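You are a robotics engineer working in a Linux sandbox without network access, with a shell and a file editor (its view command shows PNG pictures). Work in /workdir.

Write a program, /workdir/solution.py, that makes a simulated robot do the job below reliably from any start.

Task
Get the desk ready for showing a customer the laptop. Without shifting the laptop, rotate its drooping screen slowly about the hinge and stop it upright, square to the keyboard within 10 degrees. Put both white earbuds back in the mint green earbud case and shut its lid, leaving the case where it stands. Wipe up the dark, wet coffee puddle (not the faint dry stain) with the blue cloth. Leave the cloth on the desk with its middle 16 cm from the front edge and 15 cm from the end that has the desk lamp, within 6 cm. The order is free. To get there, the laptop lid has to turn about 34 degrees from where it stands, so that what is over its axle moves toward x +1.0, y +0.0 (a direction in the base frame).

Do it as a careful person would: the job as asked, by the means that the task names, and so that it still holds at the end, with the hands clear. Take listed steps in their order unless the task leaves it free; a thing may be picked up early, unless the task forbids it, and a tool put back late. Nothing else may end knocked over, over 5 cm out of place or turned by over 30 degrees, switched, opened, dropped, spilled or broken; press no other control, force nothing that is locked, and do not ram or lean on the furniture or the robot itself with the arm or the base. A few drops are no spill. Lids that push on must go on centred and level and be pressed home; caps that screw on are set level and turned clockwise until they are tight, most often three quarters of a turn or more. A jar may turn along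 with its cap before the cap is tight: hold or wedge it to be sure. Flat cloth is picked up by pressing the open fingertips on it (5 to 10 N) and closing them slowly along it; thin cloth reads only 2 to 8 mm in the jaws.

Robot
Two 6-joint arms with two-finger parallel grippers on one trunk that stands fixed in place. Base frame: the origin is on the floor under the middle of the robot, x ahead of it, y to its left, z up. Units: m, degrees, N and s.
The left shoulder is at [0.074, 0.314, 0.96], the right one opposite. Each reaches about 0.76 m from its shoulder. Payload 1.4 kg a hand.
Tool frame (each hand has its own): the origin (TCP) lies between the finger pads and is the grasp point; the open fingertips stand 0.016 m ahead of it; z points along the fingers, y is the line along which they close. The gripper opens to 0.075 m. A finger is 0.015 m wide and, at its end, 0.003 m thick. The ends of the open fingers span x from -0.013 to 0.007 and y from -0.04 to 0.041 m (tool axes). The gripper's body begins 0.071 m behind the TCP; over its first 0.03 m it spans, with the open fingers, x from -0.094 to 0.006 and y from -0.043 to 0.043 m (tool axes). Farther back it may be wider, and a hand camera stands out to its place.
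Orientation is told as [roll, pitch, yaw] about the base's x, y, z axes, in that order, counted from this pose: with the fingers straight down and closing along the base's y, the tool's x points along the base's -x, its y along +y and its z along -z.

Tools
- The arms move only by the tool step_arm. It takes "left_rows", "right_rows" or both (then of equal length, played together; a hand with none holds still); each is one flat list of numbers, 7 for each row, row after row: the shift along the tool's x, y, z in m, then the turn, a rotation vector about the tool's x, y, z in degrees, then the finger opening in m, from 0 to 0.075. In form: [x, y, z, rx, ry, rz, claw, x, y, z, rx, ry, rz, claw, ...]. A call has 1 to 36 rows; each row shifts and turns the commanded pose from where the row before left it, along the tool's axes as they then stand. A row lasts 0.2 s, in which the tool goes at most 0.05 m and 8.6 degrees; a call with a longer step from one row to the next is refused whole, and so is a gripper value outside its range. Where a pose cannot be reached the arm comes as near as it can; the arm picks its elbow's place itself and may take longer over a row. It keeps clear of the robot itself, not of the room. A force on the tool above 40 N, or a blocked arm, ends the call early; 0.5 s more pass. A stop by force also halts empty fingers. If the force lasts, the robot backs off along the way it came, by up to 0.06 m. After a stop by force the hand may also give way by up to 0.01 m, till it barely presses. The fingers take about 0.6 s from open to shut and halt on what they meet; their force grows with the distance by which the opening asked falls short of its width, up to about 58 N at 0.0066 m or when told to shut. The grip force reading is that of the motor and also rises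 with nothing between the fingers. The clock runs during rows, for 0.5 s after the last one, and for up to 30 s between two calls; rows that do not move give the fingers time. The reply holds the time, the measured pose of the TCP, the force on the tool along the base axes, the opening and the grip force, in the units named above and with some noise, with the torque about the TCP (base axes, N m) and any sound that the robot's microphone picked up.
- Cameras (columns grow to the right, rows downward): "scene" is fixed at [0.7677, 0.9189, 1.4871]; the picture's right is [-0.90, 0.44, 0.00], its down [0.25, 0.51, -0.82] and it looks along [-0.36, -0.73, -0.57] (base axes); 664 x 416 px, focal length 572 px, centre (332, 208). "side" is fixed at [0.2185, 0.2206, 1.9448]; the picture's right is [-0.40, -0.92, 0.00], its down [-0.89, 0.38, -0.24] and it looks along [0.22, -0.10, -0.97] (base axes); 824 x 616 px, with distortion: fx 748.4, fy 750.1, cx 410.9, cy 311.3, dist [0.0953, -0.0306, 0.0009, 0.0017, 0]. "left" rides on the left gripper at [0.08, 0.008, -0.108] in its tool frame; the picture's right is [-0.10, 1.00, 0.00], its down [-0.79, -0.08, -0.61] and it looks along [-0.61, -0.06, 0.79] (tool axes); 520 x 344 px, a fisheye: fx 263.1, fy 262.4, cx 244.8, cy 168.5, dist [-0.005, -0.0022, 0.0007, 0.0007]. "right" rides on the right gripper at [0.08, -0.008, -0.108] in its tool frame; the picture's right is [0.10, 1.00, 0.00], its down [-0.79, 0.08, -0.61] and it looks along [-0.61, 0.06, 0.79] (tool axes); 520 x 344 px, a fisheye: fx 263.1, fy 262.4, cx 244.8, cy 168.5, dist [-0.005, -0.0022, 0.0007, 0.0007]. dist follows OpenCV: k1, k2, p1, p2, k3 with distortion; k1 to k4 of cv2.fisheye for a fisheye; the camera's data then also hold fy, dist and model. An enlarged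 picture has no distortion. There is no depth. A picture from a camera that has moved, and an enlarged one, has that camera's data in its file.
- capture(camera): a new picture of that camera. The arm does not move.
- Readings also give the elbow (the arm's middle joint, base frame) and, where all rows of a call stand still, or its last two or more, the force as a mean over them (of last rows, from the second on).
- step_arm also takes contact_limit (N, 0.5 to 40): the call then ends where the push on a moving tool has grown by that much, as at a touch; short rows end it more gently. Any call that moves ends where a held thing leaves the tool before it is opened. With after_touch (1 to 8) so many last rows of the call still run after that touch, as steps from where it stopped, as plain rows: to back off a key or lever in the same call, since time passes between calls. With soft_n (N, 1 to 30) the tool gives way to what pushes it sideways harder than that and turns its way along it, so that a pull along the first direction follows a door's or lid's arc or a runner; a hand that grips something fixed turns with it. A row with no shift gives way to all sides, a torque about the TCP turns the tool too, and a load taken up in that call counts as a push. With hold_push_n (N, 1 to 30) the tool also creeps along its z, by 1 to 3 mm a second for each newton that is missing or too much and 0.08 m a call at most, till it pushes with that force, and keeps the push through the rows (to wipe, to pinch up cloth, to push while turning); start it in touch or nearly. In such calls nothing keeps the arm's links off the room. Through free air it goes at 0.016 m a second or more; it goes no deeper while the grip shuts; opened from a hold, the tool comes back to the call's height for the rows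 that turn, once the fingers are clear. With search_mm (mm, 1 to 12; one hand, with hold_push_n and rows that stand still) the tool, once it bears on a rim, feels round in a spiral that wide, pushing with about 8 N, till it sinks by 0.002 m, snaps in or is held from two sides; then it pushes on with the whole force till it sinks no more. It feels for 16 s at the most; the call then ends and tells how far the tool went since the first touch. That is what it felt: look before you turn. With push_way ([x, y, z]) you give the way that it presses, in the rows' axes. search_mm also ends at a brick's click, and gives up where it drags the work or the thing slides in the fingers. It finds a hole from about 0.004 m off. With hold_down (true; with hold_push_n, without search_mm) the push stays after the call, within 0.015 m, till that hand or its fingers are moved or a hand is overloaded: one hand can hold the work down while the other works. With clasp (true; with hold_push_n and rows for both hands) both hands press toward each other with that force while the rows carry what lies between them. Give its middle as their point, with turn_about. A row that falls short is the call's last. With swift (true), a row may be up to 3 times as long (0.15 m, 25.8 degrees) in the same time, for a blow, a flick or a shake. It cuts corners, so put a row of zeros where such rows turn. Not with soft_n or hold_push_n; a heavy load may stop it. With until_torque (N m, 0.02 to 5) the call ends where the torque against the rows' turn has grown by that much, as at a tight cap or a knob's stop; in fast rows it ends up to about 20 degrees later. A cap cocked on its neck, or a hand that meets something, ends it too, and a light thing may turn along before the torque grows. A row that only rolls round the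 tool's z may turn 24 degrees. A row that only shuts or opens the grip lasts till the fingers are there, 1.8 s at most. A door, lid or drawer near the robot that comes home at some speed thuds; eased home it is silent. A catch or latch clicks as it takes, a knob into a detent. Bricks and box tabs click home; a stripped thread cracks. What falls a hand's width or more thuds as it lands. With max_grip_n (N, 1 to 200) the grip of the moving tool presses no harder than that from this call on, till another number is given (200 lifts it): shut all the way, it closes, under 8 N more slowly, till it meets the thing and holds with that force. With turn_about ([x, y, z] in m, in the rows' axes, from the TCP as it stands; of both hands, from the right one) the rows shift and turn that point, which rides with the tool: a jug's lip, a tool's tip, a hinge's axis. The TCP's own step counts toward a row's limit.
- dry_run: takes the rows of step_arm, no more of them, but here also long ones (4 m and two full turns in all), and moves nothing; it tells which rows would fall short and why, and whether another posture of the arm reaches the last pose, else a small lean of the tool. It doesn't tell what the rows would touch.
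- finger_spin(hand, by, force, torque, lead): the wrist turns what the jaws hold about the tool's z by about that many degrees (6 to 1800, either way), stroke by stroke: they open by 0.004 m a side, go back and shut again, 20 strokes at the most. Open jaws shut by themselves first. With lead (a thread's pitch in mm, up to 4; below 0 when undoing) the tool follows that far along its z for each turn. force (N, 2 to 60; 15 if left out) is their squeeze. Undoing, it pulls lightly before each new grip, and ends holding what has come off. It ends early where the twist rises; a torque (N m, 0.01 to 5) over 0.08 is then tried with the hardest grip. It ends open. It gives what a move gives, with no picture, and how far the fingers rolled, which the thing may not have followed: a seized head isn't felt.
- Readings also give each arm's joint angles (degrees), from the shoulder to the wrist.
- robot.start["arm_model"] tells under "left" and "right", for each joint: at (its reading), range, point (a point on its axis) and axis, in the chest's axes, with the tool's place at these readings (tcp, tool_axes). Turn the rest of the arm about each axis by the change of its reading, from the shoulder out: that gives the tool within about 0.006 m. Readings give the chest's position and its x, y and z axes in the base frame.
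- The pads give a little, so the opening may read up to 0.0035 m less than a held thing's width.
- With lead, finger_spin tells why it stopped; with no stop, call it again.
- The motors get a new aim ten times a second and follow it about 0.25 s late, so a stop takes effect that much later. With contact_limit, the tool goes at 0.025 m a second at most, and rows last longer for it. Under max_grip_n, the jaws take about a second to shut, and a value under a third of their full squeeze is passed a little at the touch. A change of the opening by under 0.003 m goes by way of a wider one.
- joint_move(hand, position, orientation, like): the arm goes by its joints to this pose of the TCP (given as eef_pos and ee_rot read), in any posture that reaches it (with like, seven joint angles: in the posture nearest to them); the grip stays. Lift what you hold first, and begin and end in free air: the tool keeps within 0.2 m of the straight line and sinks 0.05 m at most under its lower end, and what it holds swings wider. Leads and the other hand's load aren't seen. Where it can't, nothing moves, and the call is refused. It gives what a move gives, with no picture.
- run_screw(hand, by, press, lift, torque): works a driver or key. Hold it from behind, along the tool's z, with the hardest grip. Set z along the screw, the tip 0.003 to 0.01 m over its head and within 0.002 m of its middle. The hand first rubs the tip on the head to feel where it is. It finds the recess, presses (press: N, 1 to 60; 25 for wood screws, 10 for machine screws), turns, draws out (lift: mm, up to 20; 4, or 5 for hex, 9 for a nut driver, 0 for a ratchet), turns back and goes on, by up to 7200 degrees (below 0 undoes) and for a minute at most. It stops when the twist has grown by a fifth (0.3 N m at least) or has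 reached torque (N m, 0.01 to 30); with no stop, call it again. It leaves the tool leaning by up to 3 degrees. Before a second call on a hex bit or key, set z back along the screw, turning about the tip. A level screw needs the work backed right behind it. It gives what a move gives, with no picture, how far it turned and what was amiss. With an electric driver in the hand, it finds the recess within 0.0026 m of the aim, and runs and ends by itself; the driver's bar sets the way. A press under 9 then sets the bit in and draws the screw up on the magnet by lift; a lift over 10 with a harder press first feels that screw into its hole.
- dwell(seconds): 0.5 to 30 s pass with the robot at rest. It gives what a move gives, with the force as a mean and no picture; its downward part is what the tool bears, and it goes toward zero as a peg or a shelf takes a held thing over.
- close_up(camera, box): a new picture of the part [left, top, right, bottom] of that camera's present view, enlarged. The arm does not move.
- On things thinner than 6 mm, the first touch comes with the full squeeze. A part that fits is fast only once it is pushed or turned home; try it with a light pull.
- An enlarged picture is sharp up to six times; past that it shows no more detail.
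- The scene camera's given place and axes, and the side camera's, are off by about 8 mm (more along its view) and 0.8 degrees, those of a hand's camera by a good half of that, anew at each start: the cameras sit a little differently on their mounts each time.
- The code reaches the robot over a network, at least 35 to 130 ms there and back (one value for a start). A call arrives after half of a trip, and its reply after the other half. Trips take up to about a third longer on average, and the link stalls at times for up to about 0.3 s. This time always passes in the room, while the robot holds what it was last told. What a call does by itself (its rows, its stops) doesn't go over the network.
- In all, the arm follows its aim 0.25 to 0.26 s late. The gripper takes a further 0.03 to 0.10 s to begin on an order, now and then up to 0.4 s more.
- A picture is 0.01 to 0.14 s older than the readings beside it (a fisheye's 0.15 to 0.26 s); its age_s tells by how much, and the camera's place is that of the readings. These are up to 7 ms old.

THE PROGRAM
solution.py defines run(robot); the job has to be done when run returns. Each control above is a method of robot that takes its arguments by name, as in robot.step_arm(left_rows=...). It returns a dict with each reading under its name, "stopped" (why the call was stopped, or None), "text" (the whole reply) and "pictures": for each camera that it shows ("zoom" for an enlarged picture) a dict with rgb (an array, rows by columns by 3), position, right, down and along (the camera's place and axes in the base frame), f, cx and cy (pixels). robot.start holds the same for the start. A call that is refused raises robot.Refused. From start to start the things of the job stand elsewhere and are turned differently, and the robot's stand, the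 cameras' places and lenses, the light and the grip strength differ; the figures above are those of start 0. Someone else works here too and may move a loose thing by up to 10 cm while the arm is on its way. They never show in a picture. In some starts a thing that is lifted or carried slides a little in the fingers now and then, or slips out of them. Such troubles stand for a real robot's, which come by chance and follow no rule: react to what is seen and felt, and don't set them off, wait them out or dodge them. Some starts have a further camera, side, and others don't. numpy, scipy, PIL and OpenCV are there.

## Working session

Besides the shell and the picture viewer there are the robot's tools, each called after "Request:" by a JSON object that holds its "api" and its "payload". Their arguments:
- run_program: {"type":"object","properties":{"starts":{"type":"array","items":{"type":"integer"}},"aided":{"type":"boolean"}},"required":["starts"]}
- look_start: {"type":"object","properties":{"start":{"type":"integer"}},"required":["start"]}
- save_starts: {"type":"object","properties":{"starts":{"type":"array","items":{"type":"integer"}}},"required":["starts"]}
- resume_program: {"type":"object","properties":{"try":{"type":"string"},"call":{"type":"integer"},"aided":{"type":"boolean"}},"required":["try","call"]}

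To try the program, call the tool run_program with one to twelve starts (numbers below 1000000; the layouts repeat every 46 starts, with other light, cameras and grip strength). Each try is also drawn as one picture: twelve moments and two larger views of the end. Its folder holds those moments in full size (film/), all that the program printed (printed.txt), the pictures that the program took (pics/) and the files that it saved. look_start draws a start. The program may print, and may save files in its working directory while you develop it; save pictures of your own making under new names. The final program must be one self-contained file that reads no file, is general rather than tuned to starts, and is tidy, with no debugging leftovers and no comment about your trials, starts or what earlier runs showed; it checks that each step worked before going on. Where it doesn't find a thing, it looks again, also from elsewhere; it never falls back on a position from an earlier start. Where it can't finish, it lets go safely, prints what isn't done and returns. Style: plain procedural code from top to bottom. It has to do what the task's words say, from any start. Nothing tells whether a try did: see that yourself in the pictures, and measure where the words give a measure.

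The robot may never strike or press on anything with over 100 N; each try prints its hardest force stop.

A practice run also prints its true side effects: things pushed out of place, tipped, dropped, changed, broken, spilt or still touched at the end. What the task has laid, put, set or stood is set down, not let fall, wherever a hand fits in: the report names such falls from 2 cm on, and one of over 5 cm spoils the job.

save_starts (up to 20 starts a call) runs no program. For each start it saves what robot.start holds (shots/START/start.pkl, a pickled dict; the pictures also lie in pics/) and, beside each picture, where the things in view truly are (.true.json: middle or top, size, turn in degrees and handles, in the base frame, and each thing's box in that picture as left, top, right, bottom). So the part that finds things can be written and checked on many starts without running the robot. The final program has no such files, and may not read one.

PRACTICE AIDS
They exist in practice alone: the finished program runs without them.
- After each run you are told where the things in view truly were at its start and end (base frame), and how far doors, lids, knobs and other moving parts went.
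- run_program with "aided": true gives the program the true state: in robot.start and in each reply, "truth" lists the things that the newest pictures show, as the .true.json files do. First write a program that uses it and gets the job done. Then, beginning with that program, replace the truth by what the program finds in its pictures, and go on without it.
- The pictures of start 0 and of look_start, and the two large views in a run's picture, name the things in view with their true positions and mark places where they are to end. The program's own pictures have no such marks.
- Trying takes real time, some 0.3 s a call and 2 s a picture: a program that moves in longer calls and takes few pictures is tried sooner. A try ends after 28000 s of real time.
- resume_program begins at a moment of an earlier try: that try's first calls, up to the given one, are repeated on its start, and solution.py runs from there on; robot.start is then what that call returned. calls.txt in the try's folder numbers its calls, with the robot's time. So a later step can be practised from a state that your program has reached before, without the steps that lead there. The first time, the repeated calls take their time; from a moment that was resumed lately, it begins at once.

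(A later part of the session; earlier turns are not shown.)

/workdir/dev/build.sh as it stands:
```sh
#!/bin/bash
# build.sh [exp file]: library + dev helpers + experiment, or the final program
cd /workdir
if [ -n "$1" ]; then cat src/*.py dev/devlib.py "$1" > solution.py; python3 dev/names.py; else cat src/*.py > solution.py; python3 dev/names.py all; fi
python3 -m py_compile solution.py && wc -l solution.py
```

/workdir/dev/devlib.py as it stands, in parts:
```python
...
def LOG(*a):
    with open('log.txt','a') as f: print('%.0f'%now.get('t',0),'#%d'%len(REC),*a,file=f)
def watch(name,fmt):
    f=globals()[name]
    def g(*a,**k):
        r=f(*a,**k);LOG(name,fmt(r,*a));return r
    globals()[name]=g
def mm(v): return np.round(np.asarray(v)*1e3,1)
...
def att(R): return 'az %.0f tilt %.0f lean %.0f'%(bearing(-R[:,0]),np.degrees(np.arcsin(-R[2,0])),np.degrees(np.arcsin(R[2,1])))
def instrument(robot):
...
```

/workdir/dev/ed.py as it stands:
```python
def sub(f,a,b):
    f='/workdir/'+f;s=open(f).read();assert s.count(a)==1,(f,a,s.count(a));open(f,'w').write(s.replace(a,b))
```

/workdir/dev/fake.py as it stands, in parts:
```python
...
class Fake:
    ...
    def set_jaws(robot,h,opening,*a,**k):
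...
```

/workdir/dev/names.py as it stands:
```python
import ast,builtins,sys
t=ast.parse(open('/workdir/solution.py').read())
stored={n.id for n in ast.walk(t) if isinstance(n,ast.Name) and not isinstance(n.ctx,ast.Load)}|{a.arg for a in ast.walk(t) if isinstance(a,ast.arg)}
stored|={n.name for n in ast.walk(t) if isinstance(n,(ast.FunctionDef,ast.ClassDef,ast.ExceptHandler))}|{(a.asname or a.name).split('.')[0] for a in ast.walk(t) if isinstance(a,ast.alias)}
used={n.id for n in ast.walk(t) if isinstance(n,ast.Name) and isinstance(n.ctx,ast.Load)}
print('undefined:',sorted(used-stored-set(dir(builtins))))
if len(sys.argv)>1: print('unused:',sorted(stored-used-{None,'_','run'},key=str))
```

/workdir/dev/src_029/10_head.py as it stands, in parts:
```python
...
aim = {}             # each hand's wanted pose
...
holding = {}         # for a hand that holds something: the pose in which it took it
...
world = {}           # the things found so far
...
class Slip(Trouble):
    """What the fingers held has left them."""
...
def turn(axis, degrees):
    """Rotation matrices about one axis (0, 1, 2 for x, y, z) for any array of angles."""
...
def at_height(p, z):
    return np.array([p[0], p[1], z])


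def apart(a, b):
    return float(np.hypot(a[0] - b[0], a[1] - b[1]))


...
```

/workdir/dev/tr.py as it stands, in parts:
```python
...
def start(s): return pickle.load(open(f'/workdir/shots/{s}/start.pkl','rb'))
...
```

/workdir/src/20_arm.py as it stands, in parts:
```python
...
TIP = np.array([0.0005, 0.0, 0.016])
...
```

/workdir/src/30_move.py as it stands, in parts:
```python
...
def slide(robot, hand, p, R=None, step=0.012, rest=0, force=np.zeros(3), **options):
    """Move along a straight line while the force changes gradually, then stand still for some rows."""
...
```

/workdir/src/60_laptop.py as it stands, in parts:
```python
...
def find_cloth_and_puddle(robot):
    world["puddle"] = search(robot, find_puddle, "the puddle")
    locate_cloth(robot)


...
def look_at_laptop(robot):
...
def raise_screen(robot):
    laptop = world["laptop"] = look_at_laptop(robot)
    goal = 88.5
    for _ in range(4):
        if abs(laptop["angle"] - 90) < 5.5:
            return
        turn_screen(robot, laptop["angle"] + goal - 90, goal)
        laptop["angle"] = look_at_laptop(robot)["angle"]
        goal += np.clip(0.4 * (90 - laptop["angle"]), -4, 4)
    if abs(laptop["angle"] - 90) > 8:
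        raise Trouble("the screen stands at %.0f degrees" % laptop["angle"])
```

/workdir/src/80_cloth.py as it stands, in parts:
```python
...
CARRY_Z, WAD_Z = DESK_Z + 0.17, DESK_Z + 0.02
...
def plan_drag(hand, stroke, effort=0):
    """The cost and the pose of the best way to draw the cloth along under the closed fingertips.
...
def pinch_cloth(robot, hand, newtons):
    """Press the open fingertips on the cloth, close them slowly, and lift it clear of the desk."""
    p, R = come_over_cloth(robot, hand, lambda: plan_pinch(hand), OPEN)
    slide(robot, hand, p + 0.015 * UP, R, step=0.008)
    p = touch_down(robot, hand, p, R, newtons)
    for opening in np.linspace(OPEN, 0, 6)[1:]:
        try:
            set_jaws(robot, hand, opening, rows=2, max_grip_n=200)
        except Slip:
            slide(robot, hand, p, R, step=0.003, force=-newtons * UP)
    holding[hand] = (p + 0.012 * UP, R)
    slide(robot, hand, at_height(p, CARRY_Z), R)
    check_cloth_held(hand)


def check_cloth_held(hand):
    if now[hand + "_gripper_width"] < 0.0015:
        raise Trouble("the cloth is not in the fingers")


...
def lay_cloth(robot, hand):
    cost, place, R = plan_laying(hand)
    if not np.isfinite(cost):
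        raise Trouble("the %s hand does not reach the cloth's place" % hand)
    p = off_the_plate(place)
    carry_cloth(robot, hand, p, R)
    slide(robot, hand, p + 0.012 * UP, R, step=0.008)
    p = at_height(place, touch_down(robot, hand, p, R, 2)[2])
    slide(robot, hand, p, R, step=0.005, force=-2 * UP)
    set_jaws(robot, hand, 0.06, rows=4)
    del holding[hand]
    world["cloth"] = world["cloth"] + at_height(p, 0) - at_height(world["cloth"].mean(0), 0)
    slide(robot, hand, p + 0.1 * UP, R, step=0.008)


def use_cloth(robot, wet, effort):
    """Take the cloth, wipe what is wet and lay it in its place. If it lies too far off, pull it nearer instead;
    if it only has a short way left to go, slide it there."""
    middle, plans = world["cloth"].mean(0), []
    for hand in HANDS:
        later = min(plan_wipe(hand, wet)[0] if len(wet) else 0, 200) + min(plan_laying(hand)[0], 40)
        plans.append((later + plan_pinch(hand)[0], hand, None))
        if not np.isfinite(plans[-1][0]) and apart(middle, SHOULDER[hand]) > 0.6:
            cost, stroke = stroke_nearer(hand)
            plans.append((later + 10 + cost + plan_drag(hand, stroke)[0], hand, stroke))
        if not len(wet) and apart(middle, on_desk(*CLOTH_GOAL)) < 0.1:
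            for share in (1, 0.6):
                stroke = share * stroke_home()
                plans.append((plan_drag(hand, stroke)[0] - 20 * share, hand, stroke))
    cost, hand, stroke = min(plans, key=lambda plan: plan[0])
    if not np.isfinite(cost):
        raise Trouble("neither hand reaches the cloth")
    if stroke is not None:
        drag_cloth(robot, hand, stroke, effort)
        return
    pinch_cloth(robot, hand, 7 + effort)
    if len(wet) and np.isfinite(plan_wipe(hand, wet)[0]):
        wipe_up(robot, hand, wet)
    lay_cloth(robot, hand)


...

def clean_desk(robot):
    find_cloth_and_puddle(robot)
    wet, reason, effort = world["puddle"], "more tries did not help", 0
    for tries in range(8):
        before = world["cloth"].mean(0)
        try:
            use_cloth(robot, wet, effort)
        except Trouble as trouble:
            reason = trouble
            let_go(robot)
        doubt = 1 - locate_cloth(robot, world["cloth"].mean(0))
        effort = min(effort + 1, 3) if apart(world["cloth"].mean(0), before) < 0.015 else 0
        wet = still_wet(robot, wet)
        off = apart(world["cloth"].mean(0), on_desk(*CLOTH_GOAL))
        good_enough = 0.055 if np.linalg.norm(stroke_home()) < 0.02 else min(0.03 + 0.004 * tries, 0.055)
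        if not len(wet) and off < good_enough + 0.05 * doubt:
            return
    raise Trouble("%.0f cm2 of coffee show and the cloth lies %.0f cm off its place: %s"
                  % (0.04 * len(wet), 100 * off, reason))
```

```bash
cd /workdir/dev; python3 - <<'EOF'
from ed import sub
sub('src/60_laptop.py','''        laptop["angle"] = look_at_laptop(robot)["angle"]
        goal += np.clip(0.4 * (90 - laptop["angle"]), -4, 4)
''','''        seen = look_at_laptop(robot)
        if apart(seen["at"], laptop["at"]) > 0.04:
            laptop.update(seen)
        else:
            laptop["angle"] = seen["angle"]
            goal += np.clip(0.4 * (90 - seen["angle"]), -4, 4)
''')
sub('src/80_cloth.py','''    slide(robot, hand, at_height(p, CARRY_Z), R)
    check_cloth_held(hand)


def check''','''    world["cloth laid"] = False
    slide(robot, hand, at_height(p, CARRY_Z), R)
    check_cloth_held(hand)


def check''')
sub('src/80_cloth.py','''    del holding[hand]
    world["cloth"] =''','''    del holding[hand]
    world["cloth laid"] = True
    world["cloth"] =''')
sub('src/80_cloth.py','''    if it only has a short way left to go, slide it there."""''','''    if it has been laid down just short of its place, slide it there."""''')
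sub('src/80_cloth.py','''                plans.append((plan_drag(hand, stroke)[0] - 20 * share, hand, stroke))
''','''                bias = -20 * share + (0 if world["cloth laid"] else 100)
                plans.append((plan_drag(hand, stroke)[0] + bias, hand, stroke))
''')
sub('src/80_cloth.py','''def clean_desk(robot):
    find_cloth_and_puddle(robot)
''','''def clean_desk(robot):
    """Go on till no coffee shows and the cloth is in its place. If it fell there, it is taken up and laid down."""
    find_cloth_and_puddle(robot)
    world["cloth laid"] = True
''')
sub('src/80_cloth.py','''        if not len(wet) and off < good_enough + 0.05 * doubt:''','''        if not len(wet) and off < good_enough + 0.05 * doubt and (world["cloth laid"] or tries > 4):''')
EOF
cat > e_fall.py <<'EOF'
real_run=run
def once(name,before):
    f=globals()[name];done=[]
    def g(*a,**k):
        first=not done;done.append(1)
        if first: LOG('INJECT',name);before(*a)
        return f(*a,**k)
    globals()[name]=g
def run(robot):
    h=int(robot.start["pictures"]["scene"]["rgb"].sum())
    if h%2: del robot.start["pictures"]["side"];LOG('NO SIDE')
    robot=instrument(robot)
    watch('lay_cloth',lambda r,ro,h:'%s %s tip %s'%(h,att(aim[h][1]),mm((aim[h][0]+aim[h][1]@TIP-world['desk']['at'])@turn(2,world['desk']['yaw']))[:2]))
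    watch('drag_cloth',lambda r,ro,h,st,e:'%s %s %s %d'%(h,att(aim[h][1]),mm(st),e))
    watch('wipe',lambda r,ro,h,*a:'%s %s'%(h,att(aim[h][1])))
    def lose(robot,hand):
        set_jaws(robot,hand,0.05);set_jaws(robot,hand,0.0,rows=6);raise Slip('injected')
    once('lay_cloth',lose)
    real_run(robot)
EOF
sed -i "/watch('look_into_case'/d" devlib.py; cd ..; dev/build.sh dev/e_fall.py; awk 'length>120{print FILENAME":"FNR": "length}' src/*.py; cd dev; python3 fake.py 7 15 5 14
```

```text
undefined: []
1946 solution.py
7 end 31 t 291 cpu 5 gap 2 travel/look_at_laptop l shoulder-body slack 2.9 travel/park
15 end 21 t 280 cpu 3 gap 2 travel/look_at_laptop l shoulder-body slack 3.7 travel/park
5 end 40 t 311 cpu 4 gap 12 slide/put_in_case r desk-fing slack -1.0 travel/overlook DRAG r az -73 tilt -0 lean 45 off 20 len 60 cost 1.3
14 end 3 t 321 cpu 8 gap 12 slide/put_in_case l desk-fing slack -0.0 travel/pick_bud DRAG r az 113 tilt -0 lean -40 off 10 len 40 cost 1.0 LACK 7 gaps 113 13 14 pick_bud
```

Request:
{"api": "run_program", "payload": {"starts": [4607,4615,4605,4637,4638,4641]}}

```text
start 4607: the program ran to its end; ended at 361 s after 176 calls; force stops 0; side effects: none; picture: runs/033_start4607/film.png
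truly, at the start (base frame, m): laptop lid middle [0.604, -0.039, 0.844], turned to 55.9 degrees (shut 0.0, open 115.0); white earbud middle [0.345, -0.245, 0.755], turned -158.0 degrees; mint earbud case top [0.257, -0.424, 0.752], turned -9.0 degrees; white earbud middle [0.435, -0.269, 0.755], turned -12.0 degrees; mint earbud case lid middle [0.263, -0.379, 0.785], turned to 110.5 degrees (shut 0.0, open 125.0); folded blue wiping cloth middle [0.428, -0.477, 0.753], its own corners [[0.411, -0.37, 0.751], [0.407, -0.375, 0.753], [0.411, -0.377, 0.754], [0.416, -0.377, 0.756]], 27% lying open; desk front corner top [0.212, -0.354, 0.75], turned -135.0 degrees; marker pen middle [0.541, -0.272, 0.759], turned -129.0 degrees; mint earbud case middle [0.256, -0.427, 0.757], turned -9.0 degrees; laptop delete key middle [0.547, -0.142, 0.765], slid to -0.0 (shut 0.0, open 0.001); laptop backslash key middle [0.527, -0.116, 0.765], slid to -0.0 (shut 0.0, open 0.001); laptop backspace key middle [0.543, -0.124, 0.765], slid to -0.0 (shut 0.0, open 0.001); earbud case ring middle [0.246, -0.466, 0.752], turned to -0.0 degrees (shut 0.0, open 100.0); laptop function twelve key middle [0.559, -0.13, 0.765], slid to -0.0 (shut 0.0, open 0.001); laptop enter key middle [0.519, -0.099, 0.765], slid to -0.0 (shut 0.0, open 0.001); laptop right arrow key middle [0.485, -0.078, 0.765], slid to -0.0 (shut 0.0, open 0.001)
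truly, at the end (base frame, m): laptop lid middle [0.646, -0.08, 0.858], turned to 94.2 degrees (shut 0.0, open 115.0); white earbud middle [0.246, -0.426, 0.758], turned 152.0 degrees; mint earbud case top [0.254, -0.429, 0.752], turned -12.0 degrees; white earbud middle [0.261, -0.434, 0.758], turned -49.0 degrees; mint earbud case lid middle [0.254, -0.43, 0.773], turned to 0.0 degrees (shut 0.0, open 125.0); folded blue wiping cloth middle [0.167, -0.479, 0.771], its own corners [[0.144, -0.415, 0.751], [0.152, -0.413, 0.753], [0.158, -0.414, 0.751], [0.175, -0.425, 0.751]], 11% lying open; desk front corner top [0.212, -0.354, 0.75], turned -135.0 degrees; kitchen scale tare button middle [0.201, -0.624, 0.769], slid to -0.0 (shut 0.0, open 0.002); earbud case ring middle [0.242, -0.47, 0.752], turned to -0.0 degrees (shut 0.0, open 100.0); mint earbud case middle [0.254, -0.432, 0.757], turned -12.0 degrees; kitchen scale middle [0.297, -0.658, 0.759], turned -142.0 degrees
truly, parts that move: laptop lid turns from 0 (shut) to 115 (open) degrees: 55.9 at the start, 55.9 to 94.2 on the way, 94.2 at the end; mint earbud case lid turns from 0 (shut) to 125 (open) degrees: 110.5 at the start, 0 to 110.9 on the way, 0 at the end; laptop delete key slides from 0 (shut) to 1 (open) mm: -0 at the start, -0 to -0 on the way, -0 at the end; laptop backslash key slides from 0 (shut) to 1 (open) mm: -0 at the start, -0 to -0 on the way, -0 at the end; laptop backspace key slides from 0 (shut) to 1 (open) mm: -0 at the start, -0 to -0 on the way, -0 at the end; earbud case ring turns from 0 (shut) to 100 (open) degrees: -0 at the start, -0 to 1.4 on the way, -0 at the end; laptop function twelve key slides from 0 (shut) to 1 (open) mm: -0 at the start, -0 to -0 on the way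, -0 at the end; laptop enter key slides from 0 (shut) to 1 (open) mm: -0 at the start, -0 to -0 on the way, -0 at the end

start 4615: the program ran to its end; ended at 390 s after 178 calls; force stops 0; side effects: none; picture: runs/033_start4615/film.png
truly, at the start (base frame, m): laptop lid middle [0.569, -0.074, 0.844], turned to 55.9 degrees (shut 0.0, open 115.0); white earbud middle [0.229, -0.286, 0.755], turned 116.0 degrees; mint earbud case top [0.284, -0.417, 0.752], turned 131.0 degrees; white earbud middle [0.423, -0.32, 0.755], turned -21.0 degrees; mint earbud case lid middle [0.25, -0.446, 0.785], turned to 110.5 degrees (shut 0.0, open 125.0); folded blue wiping cloth middle [0.392, -0.513, 0.753], its own corners [[0.376, -0.406, 0.751], [0.371, -0.411, 0.753], [0.375, -0.413, 0.754], [0.38, -0.413, 0.756]], 27% lying open; desk front corner top [0.177, -0.389, 0.75], turned -135.0 degrees; marker pen middle [0.506, -0.308, 0.759], turned -129.0 degrees; earbud case ring middle [0.32, -0.392, 0.752], turned to -0.0 degrees (shut 0.0, open 100.0); laptop delete key middle [0.512, -0.177, 0.765], slid to -0.0 (shut 0.0, open 0.001); mint earbud case middle [0.287, -0.415, 0.757], turned 131.0 degrees; laptop backslash key middle [0.492, -0.151, 0.765], slid to -0.0 (shut 0.0, open 0.001); laptop backspace key middle [0.507, -0.16, 0.765], slid to -0.0 (shut 0.0, open 0.001); laptop function twelve key middle [0.524, -0.165, 0.765], slid to -0.0 (shut 0.0, open 0.001); laptop enter key middle [0.483, -0.135, 0.765], slid to -0.0 (shut 0.0, open 0.001); laptop right arrow key middle [0.45, -0.113, 0.765], slid to -0.0 (shut 0.0, open 0.001)
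truly, at the end (base frame, m): laptop lid middle [0.602, -0.107, 0.859], turned to 86.9 degrees (shut 0.0, open 115.0); white earbud middle [0.278, -0.42, 0.758], turned 24.0 degrees; mint earbud case top [0.289, -0.413, 0.752], turned 130.0 degrees; mint earbud case lid middle [0.29, -0.412, 0.773], turned to 0.0 degrees (shut 0.0, open 125.0); folded blue wiping cloth middle [0.091, -0.524, 0.763], its own corners [[0.083, -0.446, 0.756], [0.086, -0.447, 0.758], [0.087, -0.448, 0.76], [0.089, -0.451, 0.763]], 13% lying open; desk front corner top [0.177, -0.389, 0.75], turned -135.0 degrees; kitchen scale tare button middle [0.165, -0.659, 0.769], slid to -0.0 (shut 0.0, open 0.002)
truly, parts that move: laptop lid turns from 0 (shut) to 115 (open) degrees: 55.9 at the start, 55.9 to 86.9 on the way, 86.9 at the end; mint earbud case lid turns from 0 (shut) to 125 (open) degrees: 110.5 at the start, 0 to 110.6 on the way, 0 at the end; earbud case ring turns from 0 (shut) to 100 (open) degrees: -0 at the start, -0 to -0 on the way, -0 at the end; laptop delete key slides from 0 (shut) to 1 (open) mm: -0 at the start, -0 to -0 on the way, -0 at the end; laptop backslash key slides from 0 (shut) to 1 (open) mm: -0 at the start, -0 to -0 on the way, -0 at the end; laptop backspace key slides from 0 (shut) to 1 (open) mm: -0 at the start, -0 to -0 on the way, -0 at the end; laptop function twelve key slides from 0 (shut) to 1 (open) mm: -0 at the start, -0 to -0 on the way, -0 at the end; laptop enter key slides from 0 (shut) to 1 (open) mm: -0 at the start, -0 to -0 on the way, -0 at the end

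start 4605: the program ran to its end; ended at 432 s after 189 calls; force stops 0; side effects: none; picture: runs/033_start4605/film.png
truly, at the start (base frame, m): laptop lid middle [0.555, 0.35, 0.844], turned to 55.9 degrees (shut 0.0, open 115.0); white earbud middle [0.452, -0.133, 0.755], turned -31.0 degrees; mint earbud case top [0.515, -0.215, 0.752], turned 123.0 degrees; white earbud middle [0.615, 0.022, 0.755], turned -98.0 degrees; mint earbud case lid middle [0.477, -0.239, 0.785], turned to 110.5 degrees (shut 0.0, open 125.0); folded blue wiping cloth middle [0.74, -0.085, 0.753], its own corners [[0.653, -0.021, 0.751], [0.653, -0.028, 0.753], [0.657, -0.026, 0.754], [0.661, -0.023, 0.756]], 27% lying open; desk front corner top [0.5, -0.15, 0.75], turned -90.0 degrees; mint earbud case middle [0.518, -0.213, 0.757], turned 123.0 degrees; laptop control key middle [0.502, 0.462, 0.765], slid to -0.0 (shut 0.0, open 0.001); laptop fn key middle [0.502, 0.445, 0.765], slid to -0.0 (shut 0.0, open 0.001); laptop sys key middle [0.502, 0.428, 0.765], slid to -0.0 (shut 0.0, open 0.001); laptop shift key middle [0.519, 0.454, 0.765], slid to -0.0 (shut 0.0, open 0.001); laptop alt key middle [0.502, 0.412, 0.765], slid to -0.0 (shut 0.0, open 0.001); earbud case ring middle [0.554, -0.195, 0.752], turned to -0.0 degrees (shut 0.0, open 100.0); laptop z key middle [0.519, 0.428, 0.765], slid to -0.0 (shut 0.0, open 0.001); laptop caps key middle [0.537, 0.458, 0.765], slid to -0.0 (shut 0.0, open 0.001)
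truly, at the end (base frame, m): laptop lid middle [0.611, 0.35, 0.859], turned to 92.7 degrees (shut 0.0, open 115.0); white earbud middle [0.524, -0.213, 0.758], turned -178.0 degrees; mint earbud case top [0.519, -0.212, 0.752], turned 121.0 degrees; white earbud middle [0.507, -0.214, 0.758], turned 5.0 degrees; mint earbud case lid middle [0.52, -0.211, 0.773], turned to -0.0 degrees (shut 0.0, open 125.0); folded blue wiping cloth middle [0.492, -0.293, 0.769], its own corners [[0.43, -0.253, 0.756], [0.438, -0.253, 0.753], [0.441, -0.253, 0.751], [0.473, -0.236, 0.751]], 12% lying open; desk front corner top [0.5, -0.15, 0.75], turned -90.0 degrees; laptop control key middle [0.502, 0.462, 0.765], slid to -0.0 (shut 0.0, open 0.001)
truly, parts that move: laptop lid turns from 0 (shut) to 115 (open) degrees: 55.9 at the start, 55.9 to 92.7 on the way, 92.7 at the end; mint earbud case lid turns from 0 (shut) to 125 (open) degrees: 110.5 at the start, 0 to 110.6 on the way, -0 at the end; laptop control key slides from 0 (shut) to 1 (open) mm: -0 at the start, -0 to -0 on the way, -0 at the end; laptop fn key slides from 0 (shut) to 1 (open) mm: -0 at the start, -0 to -0 on the way, -0 at the end; laptop sys key slides from 0 (shut) to 1 (open) mm: -0 at the start, -0 to -0 on the way, -0 at the end; laptop shift key slides from 0 (shut) to 1 (open) mm: -0 at the start, -0 to -0 on the way, -0 at the end; laptop alt key slides from 0 (shut) to 1 (open) mm: -0 at the start, -0 to -0 on the way, -0 at the end; earbud case ring turns from 0 (shut) to 100 (open) degrees: -0 at the start, -0 to -0 on the way, -0 at the end

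start 4637: the program ran to its end; ended at 393 s after 181 calls; force stops 0; side effects: none; picture: runs/033_start4637/film.png
truly, at the start (base frame, m): laptop lid middle [0.505, 0.45, 0.844], turned to 55.9 degrees (shut 0.0, open 115.0); white earbud middle [0.405, 0.069, 0.755], turned -90.0 degrees; mint earbud case top [0.372, -0.051, 0.752], turned -127.0 degrees; white earbud middle [0.463, 0.138, 0.755], turned 85.0 degrees; mint earbud case lid middle [0.408, -0.078, 0.785], turned to 110.5 degrees (shut 0.0, open 125.0); folded blue wiping cloth middle [0.69, 0.015, 0.753], its own corners [[0.603, 0.079, 0.751], [0.603, 0.072, 0.753], [0.607, 0.074, 0.754], [0.611, 0.077, 0.756]], 27% lying open; desk front corner top [0.45, -0.05, 0.75], turned -90.0 degrees; laptop control key middle [0.452, 0.562, 0.765], slid to -0.0 (shut 0.0, open 0.001); laptop fn key middle [0.452, 0.545, 0.765], slid to -0.0 (shut 0.0, open 0.001); laptop sys key middle [0.452, 0.528, 0.765], slid to -0.0 (shut 0.0, open 0.001); laptop alt key middle [0.452, 0.512, 0.765], slid to -0.0 (shut 0.0, open 0.001); laptop shift key middle [0.469, 0.554, 0.765], slid to -0.0 (shut 0.0, open 0.001); laptop z key middle [0.469, 0.528, 0.765], slid to -0.0 (shut 0.0, open 0.001); laptop x key middle [0.469, 0.512, 0.765], slid to -0.0 (shut 0.0, open 0.001); laptop caps key middle [0.487, 0.558, 0.765], slid to -0.0 (shut 0.0, open 0.001); laptop c key middle [0.469, 0.496, 0.765], slid to -0.0 (shut 0.0, open 0.001)
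truly, at the end (base frame, m): laptop lid middle [0.56, 0.45, 0.859], turned to 92.0 degrees (shut 0.0, open 115.0); mint earbud case top [0.366, -0.052, 0.752], turned -129.0 degrees; mint earbud case lid middle [0.365, -0.051, 0.773], turned to 0.0 degrees (shut 0.0, open 125.0); folded blue wiping cloth middle [0.466, -0.168, 0.766], its own corners [[0.403, -0.133, 0.751], [0.399, -0.138, 0.752], [0.403, -0.131, 0.752], [0.403, -0.125, 0.752]], 12% lying open; desk front corner top [0.45, -0.05, 0.75], turned -90.0 degrees; laptop control key middle [0.452, 0.562, 0.765], slid to -0.0 (shut 0.0, open 0.001); laptop fn key middle [0.452, 0.545, 0.765], slid to -0.0 (shut 0.0, open 0.001); laptop sys key middle [0.452, 0.528, 0.765], slid to -0.0 (shut 0.0, open 0.001); laptop alt key middle [0.452, 0.512, 0.765], slid to -0.0 (shut 0.0, open 0.001); laptop shift key middle [0.469, 0.554, 0.765], slid to -0.0 (shut 0.0, open 0.001); laptop space key middle [0.452, 0.462, 0.765], slid to -0.0 (shut 0.0, open 0.001); laptop z key middle [0.469, 0.528, 0.765], slid to -0.0 (shut 0.0, open 0.001); laptop x key middle [0.47, 0.512, 0.765], slid to -0.0 (shut 0.0, open 0.001); laptop c key middle [0.47, 0.496, 0.765], slid to -0.0 (shut 0.0, open 0.001); laptop v key middle [0.47, 0.479, 0.765], slid to -0.0 (shut 0.0, open 0.001); laptop caps key middle [0.487, 0.558, 0.765], slid to -0.0 (shut 0.0, open 0.001)
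truly, parts that move: laptop lid turns from 0 (shut) to 115 (open) degrees: 55.9 at the start, 55.9 to 92 on the way, 92 at the end; mint earbud case lid turns from 0 (shut) to 125 (open) degrees: 110.5 at the start, 0 to 110.9 on the way, 0 at the end; laptop control key slides from 0 (shut) to 1 (open) mm: -0 at the start, -0 to -0 on the way, -0 at the end; laptop fn key slides from 0 (shut) to 1 (open) mm: -0 at the start, -0 to -0 on the way, -0 at the end; laptop sys key slides from 0 (shut) to 1 (open) mm: -0 at the start, -0 to -0 on the way, -0 at the end; laptop alt key slides from 0 (shut) to 1 (open) mm: -0 at the start, -0 to -0 on the way, -0 at the end; laptop shift key slides from 0 (shut) to 1 (open) mm: -0 at the start, -0 to -0 on the way, -0 at the end; laptop z key slides from 0 (shut) to 1 (open) mm: -0 at the start, -0 to -0 on the way, -0 at the end

start 4638: the program ran to its end; ended at 367 s after 182 calls; force stops 0; side effects: none; picture: runs/033_start4638/film.png
truly, at the start (base frame, m): laptop lid middle [0.505, 0.4, 0.844], turned to 55.9 degrees (shut 0.0, open 115.0); white earbud middle [0.425, 0.008, 0.755], turned -36.0 degrees; mint earbud case top [0.404, -0.115, 0.752], turned 90.0 degrees; white earbud middle [0.58, 0.046, 0.755], turned 86.0 degrees; mint earbud case lid middle [0.359, -0.115, 0.785], turned to 110.5 degrees (shut 0.0, open 125.0); folded blue wiping cloth middle [0.69, -0.035, 0.753], its own corners [[0.603, 0.029, 0.751], [0.603, 0.022, 0.753], [0.607, 0.024, 0.754], [0.611, 0.027, 0.756]], 27% lying open; desk front corner top [0.45, -0.1, 0.75], turned -90.0 degrees; laptop control key middle [0.452, 0.512, 0.765], slid to -0.0 (shut 0.0, open 0.001); laptop fn key middle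 [0.452, 0.495, 0.765], slid to -0.0 (shut 0.0, open 0.001); laptop sys key middle [0.452, 0.478, 0.765], slid to -0.0 (shut 0.0, open 0.001); laptop shift key middle [0.469, 0.504, 0.765], slid to -0.0 (shut 0.0, open 0.001); laptop alt key middle [0.452, 0.462, 0.765], slid to -0.0 (shut 0.0, open 0.001); laptop z key middle [0.469, 0.478, 0.765], slid to -0.0 (shut 0.0, open 0.001); laptop caps key middle [0.487, 0.508, 0.765], slid to -0.0 (shut 0.0, open 0.001); mint earbud case middle [0.408, -0.115, 0.757], turned 90.0 degrees; laptop x key middle [0.469, 0.462, 0.765], slid to -0.0 (shut 0.0, open 0.001)
truly, at the end (base frame, m): laptop lid middle [0.56, 0.4, 0.859], turned to 92.3 degrees (shut 0.0, open 115.0); white earbud middle [0.405, -0.113, 0.758], turned 20.0 degrees; mint earbud case top [0.407, -0.115, 0.752], turned 89.0 degrees; white earbud middle [0.395, -0.114, 0.758], turned -158.0 degrees; mint earbud case lid middle [0.409, -0.115, 0.773], turned to 0.0 degrees (shut 0.0, open 125.0); folded blue wiping cloth middle [0.457, -0.234, 0.77], its own corners [[0.394, -0.232, 0.751], [0.394, -0.218, 0.751], [0.399, -0.212, 0.751], [0.41, -0.192, 0.751]], 13% lying open; desk front corner top [0.45, -0.1, 0.75], turned -90.0 degrees; laptop control key middle [0.452, 0.512, 0.765], slid to -0.0 (shut 0.0, open 0.001); laptop fn key middle [0.452, 0.495, 0.765], slid to -0.0 (shut 0.0, open 0.001); laptop sys key middle [0.452, 0.478, 0.765], slid to -0.0 (shut 0.0, open 0.001); laptop alt key middle [0.452, 0.462, 0.765], slid to -0.0 (shut 0.0, open 0.001); laptop shift key middle [0.469, 0.504, 0.765], slid to -0.0 (shut 0.0, open 0.001); laptop z key middle [0.469, 0.478, 0.765], slid to -0.0 (shut 0.0, open 0.001); laptop x key middle [0.47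, 0.462, 0.765], slid to -0.0 (shut 0.0, open 0.001); laptop space key middle [0.452, 0.412, 0.765], slid to -0.0 (shut 0.0, open 0.001); laptop c key middle [0.47, 0.446, 0.765], slid to -0.0 (shut 0.0, open 0.001)
truly, parts that move: laptop lid turns from 0 (shut) to 115 (open) degrees: 55.9 at the start, 55.9 to 92.3 on the way, 92.3 at the end; mint earbud case lid turns from 0 (shut) to 125 (open) degrees: 110.5 at the start, 0 to 110.6 on the way, 0 at the end; laptop control key slides from 0 (shut) to 1 (open) mm: -0 at the start, -0 to -0 on the way, -0 at the end; laptop fn key slides from 0 (shut) to 1 (open) mm: -0 at the start, -0 to -0 on the way, -0 at the end; laptop sys key slides from 0 (shut) to 1 (open) mm: -0 at the start, -0 to -0 on the way, -0 at the end; laptop shift key slides from 0 (shut) to 1 (open) mm: -0 at the start, -0 to -0 on the way, -0 at the end; laptop alt key slides from 0 (shut) to 1 (open) mm: -0 at the start, -0 to -0 on the way, -0 at the end; laptop z key slides from 0 (shut) to 1 (open) mm: -0 at the start, -0 to -0 on the way, -0 at the end

start 4641: the program ran to its end; ended at 429 s after 187 calls; force stops 0; side effects: none; picture: runs/033_start4641/film.png
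truly, at the start (base frame, m): laptop lid middle [0.505, 0.4, 0.844], turned to 55.9 degrees (shut 0.0, open 115.0); white earbud middle [0.395, -0.037, 0.755], turned -145.0 degrees; mint earbud case top [0.4, -0.128, 0.752], turned 37.0 degrees; white earbud middle [0.573, 0.107, 0.755], turned -33.0 degrees; mint earbud case lid middle [0.373, -0.092, 0.785], turned to 110.5 degrees (shut 0.0, open 125.0); folded blue wiping cloth middle [0.69, -0.035, 0.753], its own corners [[0.603, 0.029, 0.751], [0.603, 0.022, 0.753], [0.607, 0.024, 0.754], [0.611, 0.027, 0.756]], 27% lying open; desk front corner top [0.45, -0.1, 0.75], turned -90.0 degrees; earbud case ring middle [0.423, -0.165, 0.752], turned to -0.0 degrees (shut 0.0, open 100.0); laptop control key middle [0.452, 0.512, 0.765], slid to -0.0 (shut 0.0, open 0.001); laptop fn key middle [0.452, 0.495, 0.765], slid to -0.0 (shut 0.0, open 0.001); laptop sys key middle [0.452, 0.478, 0.765], slid to -0.0 (shut 0.0, open 0.001); laptop shift key middle [0.469, 0.504, 0.765], slid to -0.0 (shut 0.0, open 0.001); mint earbud case middle [0.402, -0.131, 0.757], turned 37.0 degrees; laptop z key middle [0.469, 0.478, 0.765], slid to -0.0 (shut 0.0, open 0.001); laptop caps key middle [0.487, 0.508, 0.765], slid to -0.0 (shut 0.0, open 0.001); laptop a key middle [0.487, 0.486, 0.765], slid to -0.0 (shut 0.0, open 0.001)
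truly, at the end (base frame, m): laptop lid middle [0.559, 0.4, 0.859], turned to 91.7 degrees (shut 0.0, open 115.0); white earbud middle [0.39, -0.128, 0.758], turned 162.0 degrees; mint earbud case top [0.398, -0.135, 0.752], turned 40.0 degrees; white earbud middle [0.406, -0.133, 0.758], turned -19.0 degrees; mint earbud case lid middle [0.399, -0.136, 0.773], turned to 0.0 degrees (shut 0.0, open 125.0); folded blue wiping cloth middle [0.47, -0.227, 0.767], its own corners [[0.406, -0.245, 0.769], [0.408, -0.242, 0.77], [0.405, -0.238, 0.77], [0.412, -0.233, 0.769]], 10% lying open; desk front corner top [0.45, -0.1, 0.75], turned -90.0 degrees; laptop control key middle [0.452, 0.512, 0.765], slid to -0.0 (shut 0.0, open 0.001); laptop fn key middle [0.452, 0.495, 0.765], slid to -0.0 (shut 0.0, open 0.001); laptop sys key middle [0.452, 0.478, 0.765], slid to -0.0 (shut 0.0, open 0.001); laptop alt key middle [0.452, 0.462, 0.765], slid to -0.0 (shut 0.0, open 0.001); laptop shift key middle [0.469, 0.504, 0.765], slid to -0.0 (shut 0.0, open 0.001); laptop z key middle [0.469, 0.478, 0.765], slid to -0.0 (shut 0.0, open 0.001); laptop x key middle [0.47, 0.462, 0.765], slid to -0.0 (shut 0.0, open 0.001); laptop space key middle [0.452, 0.412, 0.765], slid to -0.0 (shut 0.0, open 0.001); laptop caps key middle [0.487, 0.508, 0.765], slid to -0.0 (shut 0.0, open 0.001)
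truly, parts that move: laptop lid turns from 0 (shut) to 115 (open) degrees: 55.9 at the start, 55.9 to 91.7 on the way, 91.7 at the end; mint earbud case lid turns from 0 (shut) to 125 (open) degrees: 110.5 at the start, 0 to 110.9 on the way, 0 at the end; earbud case ring turns from 0 (shut) to 100 (open) degrees: -0 at the start, -0 to 0.6 on the way, -0 at the end; laptop control key slides from 0 (shut) to 1 (open) mm: -0 at the start, -0 to -0 on the way, -0 at the end; laptop fn key slides from 0 (shut) to 1 (open) mm: -0 at the start, -0 to -0 on the way, -0 at the end; laptop sys key slides from 0 (shut) to 1 (open) mm: -0 at the start, -0 to -0 on the way, -0 at the end; laptop shift key slides from 0 (shut) to 1 (open) mm: -0 at the start, -0 to -0 on the way, -0 at the end; laptop z key slides from 0 (shut) to 1 (open) mm: -0 at the start, -0 to -0 on the way, -0 at the end
```

```bash
cd /workdir; for d in runs/033_*; do echo "== $d $(grep -c 'NO SIDE' $d/log.txt) $(cat $d/printed.txt)"; grep -E "TROUBLE" $d/log.txt | cut -c1-100 | tr '\n' '|'; sed -n '/INJECT/,$p' $d/log.txt | grep -E "^[0-9]+ #[0-9]+ (pinch_cloth|lay_cloth|drag_cloth|wipe|find_cloth|heard:) [^F]" | cut -d' ' -f3- | cut -c1-60 | tr '\n' '|'; echo; done
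```

```text
== runs/033_start4605 1 
find_cloth scene [ 91.  146.1] area 128 share 1.00|pinch_cloth right w 0.008|lay_cloth right az -28 tilt 30 lean 10 tip [129.4 120.6]|find_cloth scene [116.4 128.7] area 124 share 1.00|
== runs/033_start4607 1 
find_cloth scene [189.2 142. ] area 94 share 0.83|pinch_cloth right w 0.0077|lay_cloth right az -66 tilt -12 lean -0 tip [168.9 134.5]|find_cloth scene [184.8 145.2] area 83 share 0.80|
== runs/033_start4615 0 
find_cloth side [150.9  84.3] area 105 share 0.86|find_cloth scene [144.6  91.9] area 113 share 0.85|pinch_cloth right w 0.0064|lay_cloth right az -63 tilt -12 lean -0 tip [168.6 133.8]|find_cloth side [170.  111.1] area 105 share 0.83|find_cloth scene [164.6 120.7] area 110 share 0.80|
== runs/033_start4637 0 
find_cloth side [144.2 156.4] area 117 share 1.00|pinch_cloth right w 0.0103|lay_cloth right az 18 tilt 24 lean 0 tip [148.6 146.2]|find_cloth side [156.7 152.9] area 105 share 1.00|
== runs/033_start4638 1 
find_cloth scene [137.3 130.3] area 140 share 1.00|pinch_cloth right w 0.0078|lay_cloth right az 9 tilt 24 lean -0 tip [148.2 148.1]|find_cloth scene [145.8 130.3] area 131 share 1.00|
== runs/033_start4641 0 
394 #43 TROUBLE in pinch_cloth send : what the right hand held slipped out|398 #43 TROUBLE in pinch_cloth send : what the right hand held slipped out|find_cloth side [138.6 133.2] area 111 share 1.00|pinch_cloth right w 0.0086|lay_cloth right az 25 tilt 24 lean 0 tip [149.1 124.9]|find_cloth side [155.2 139.8] area 83 share 1.00|
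```

```bash
cd /workdir && dev/build.sh && wc -l solution.py && ls runs | tail -5 && diff solution.py dev/final_030.py | head -120
```

```text
undefined: []
unused: []
1811 solution.py
1811 solution.py
033_start4607
033_start4615
033_start4637
033_start4638
033_start4641
1183,1188c1183,1184
<         seen = look_at_laptop(robot)
<         if apart(seen["at"], laptop["at"]) > 0.04:
<             laptop.update(seen)
<         else:
<             laptop["angle"] = seen["angle"]
<             goal += np.clip(0.4 * (90 - seen["angle"]), -4, 4)
---
>         laptop["angle"] = look_at_laptop(robot)["angle"]
>         goal += np.clip(0.4 * (90 - laptop["angle"]), -4, 4)
1465c1461
<     for p in points[3:-1]:
---
>     for p in points[3:]:
1467,1471c1463,1464
<     for share, newtons in ((0.25, 0), (0.4, 0), (0.55, 0), (0.7, 0), (0.85, 0), (1, 0), (1, 1), (1, 2), (1, 3)):
<         slide(robot, hand, points[-2] + share * (points[-1] - points[-2]), R, step=0.002, force=-newtons * UP)
<         if "click" in now["text"]:
<             break
<     shift(robot, hand, 0.06 * UP, step=0.008)
---
>     slide(robot, hand, points[-1], R, step=0.003, rest=1, force=-3 * UP)
>     slide(robot, hand, points[-1] + 0.06 * UP, R, step=0.008)
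1646d1638
<     world["cloth laid"] = False
1721d1712
<     world["cloth laid"] = True
1728c1719
<     if it has been laid down just short of its place, slide it there."""
---
>     if it only has a short way left to go, slide it there."""
1739,1740c1730
<                 bias = -20 * share + (0 if world["cloth laid"] else 100)
<                 plans.append((plan_drag(hand, stroke)[0] + bias, hand, stroke))
---
>                 plans.append((plan_drag(hand, stroke)[0] - 20 * share, hand, stroke))
1763d1752
<     """Go on till no coffee shows and the cloth is in its place. If it fell there, it is taken up and laid down."""
1765d1753
<     world["cloth laid"] = True
1779c1767
<         if not len(wet) and off < good_enough + 0.05 * doubt and (world["cloth laid"] or tries > 4):
---
>         if not len(wet) and off < good_enough + 0.05 * doubt:
```

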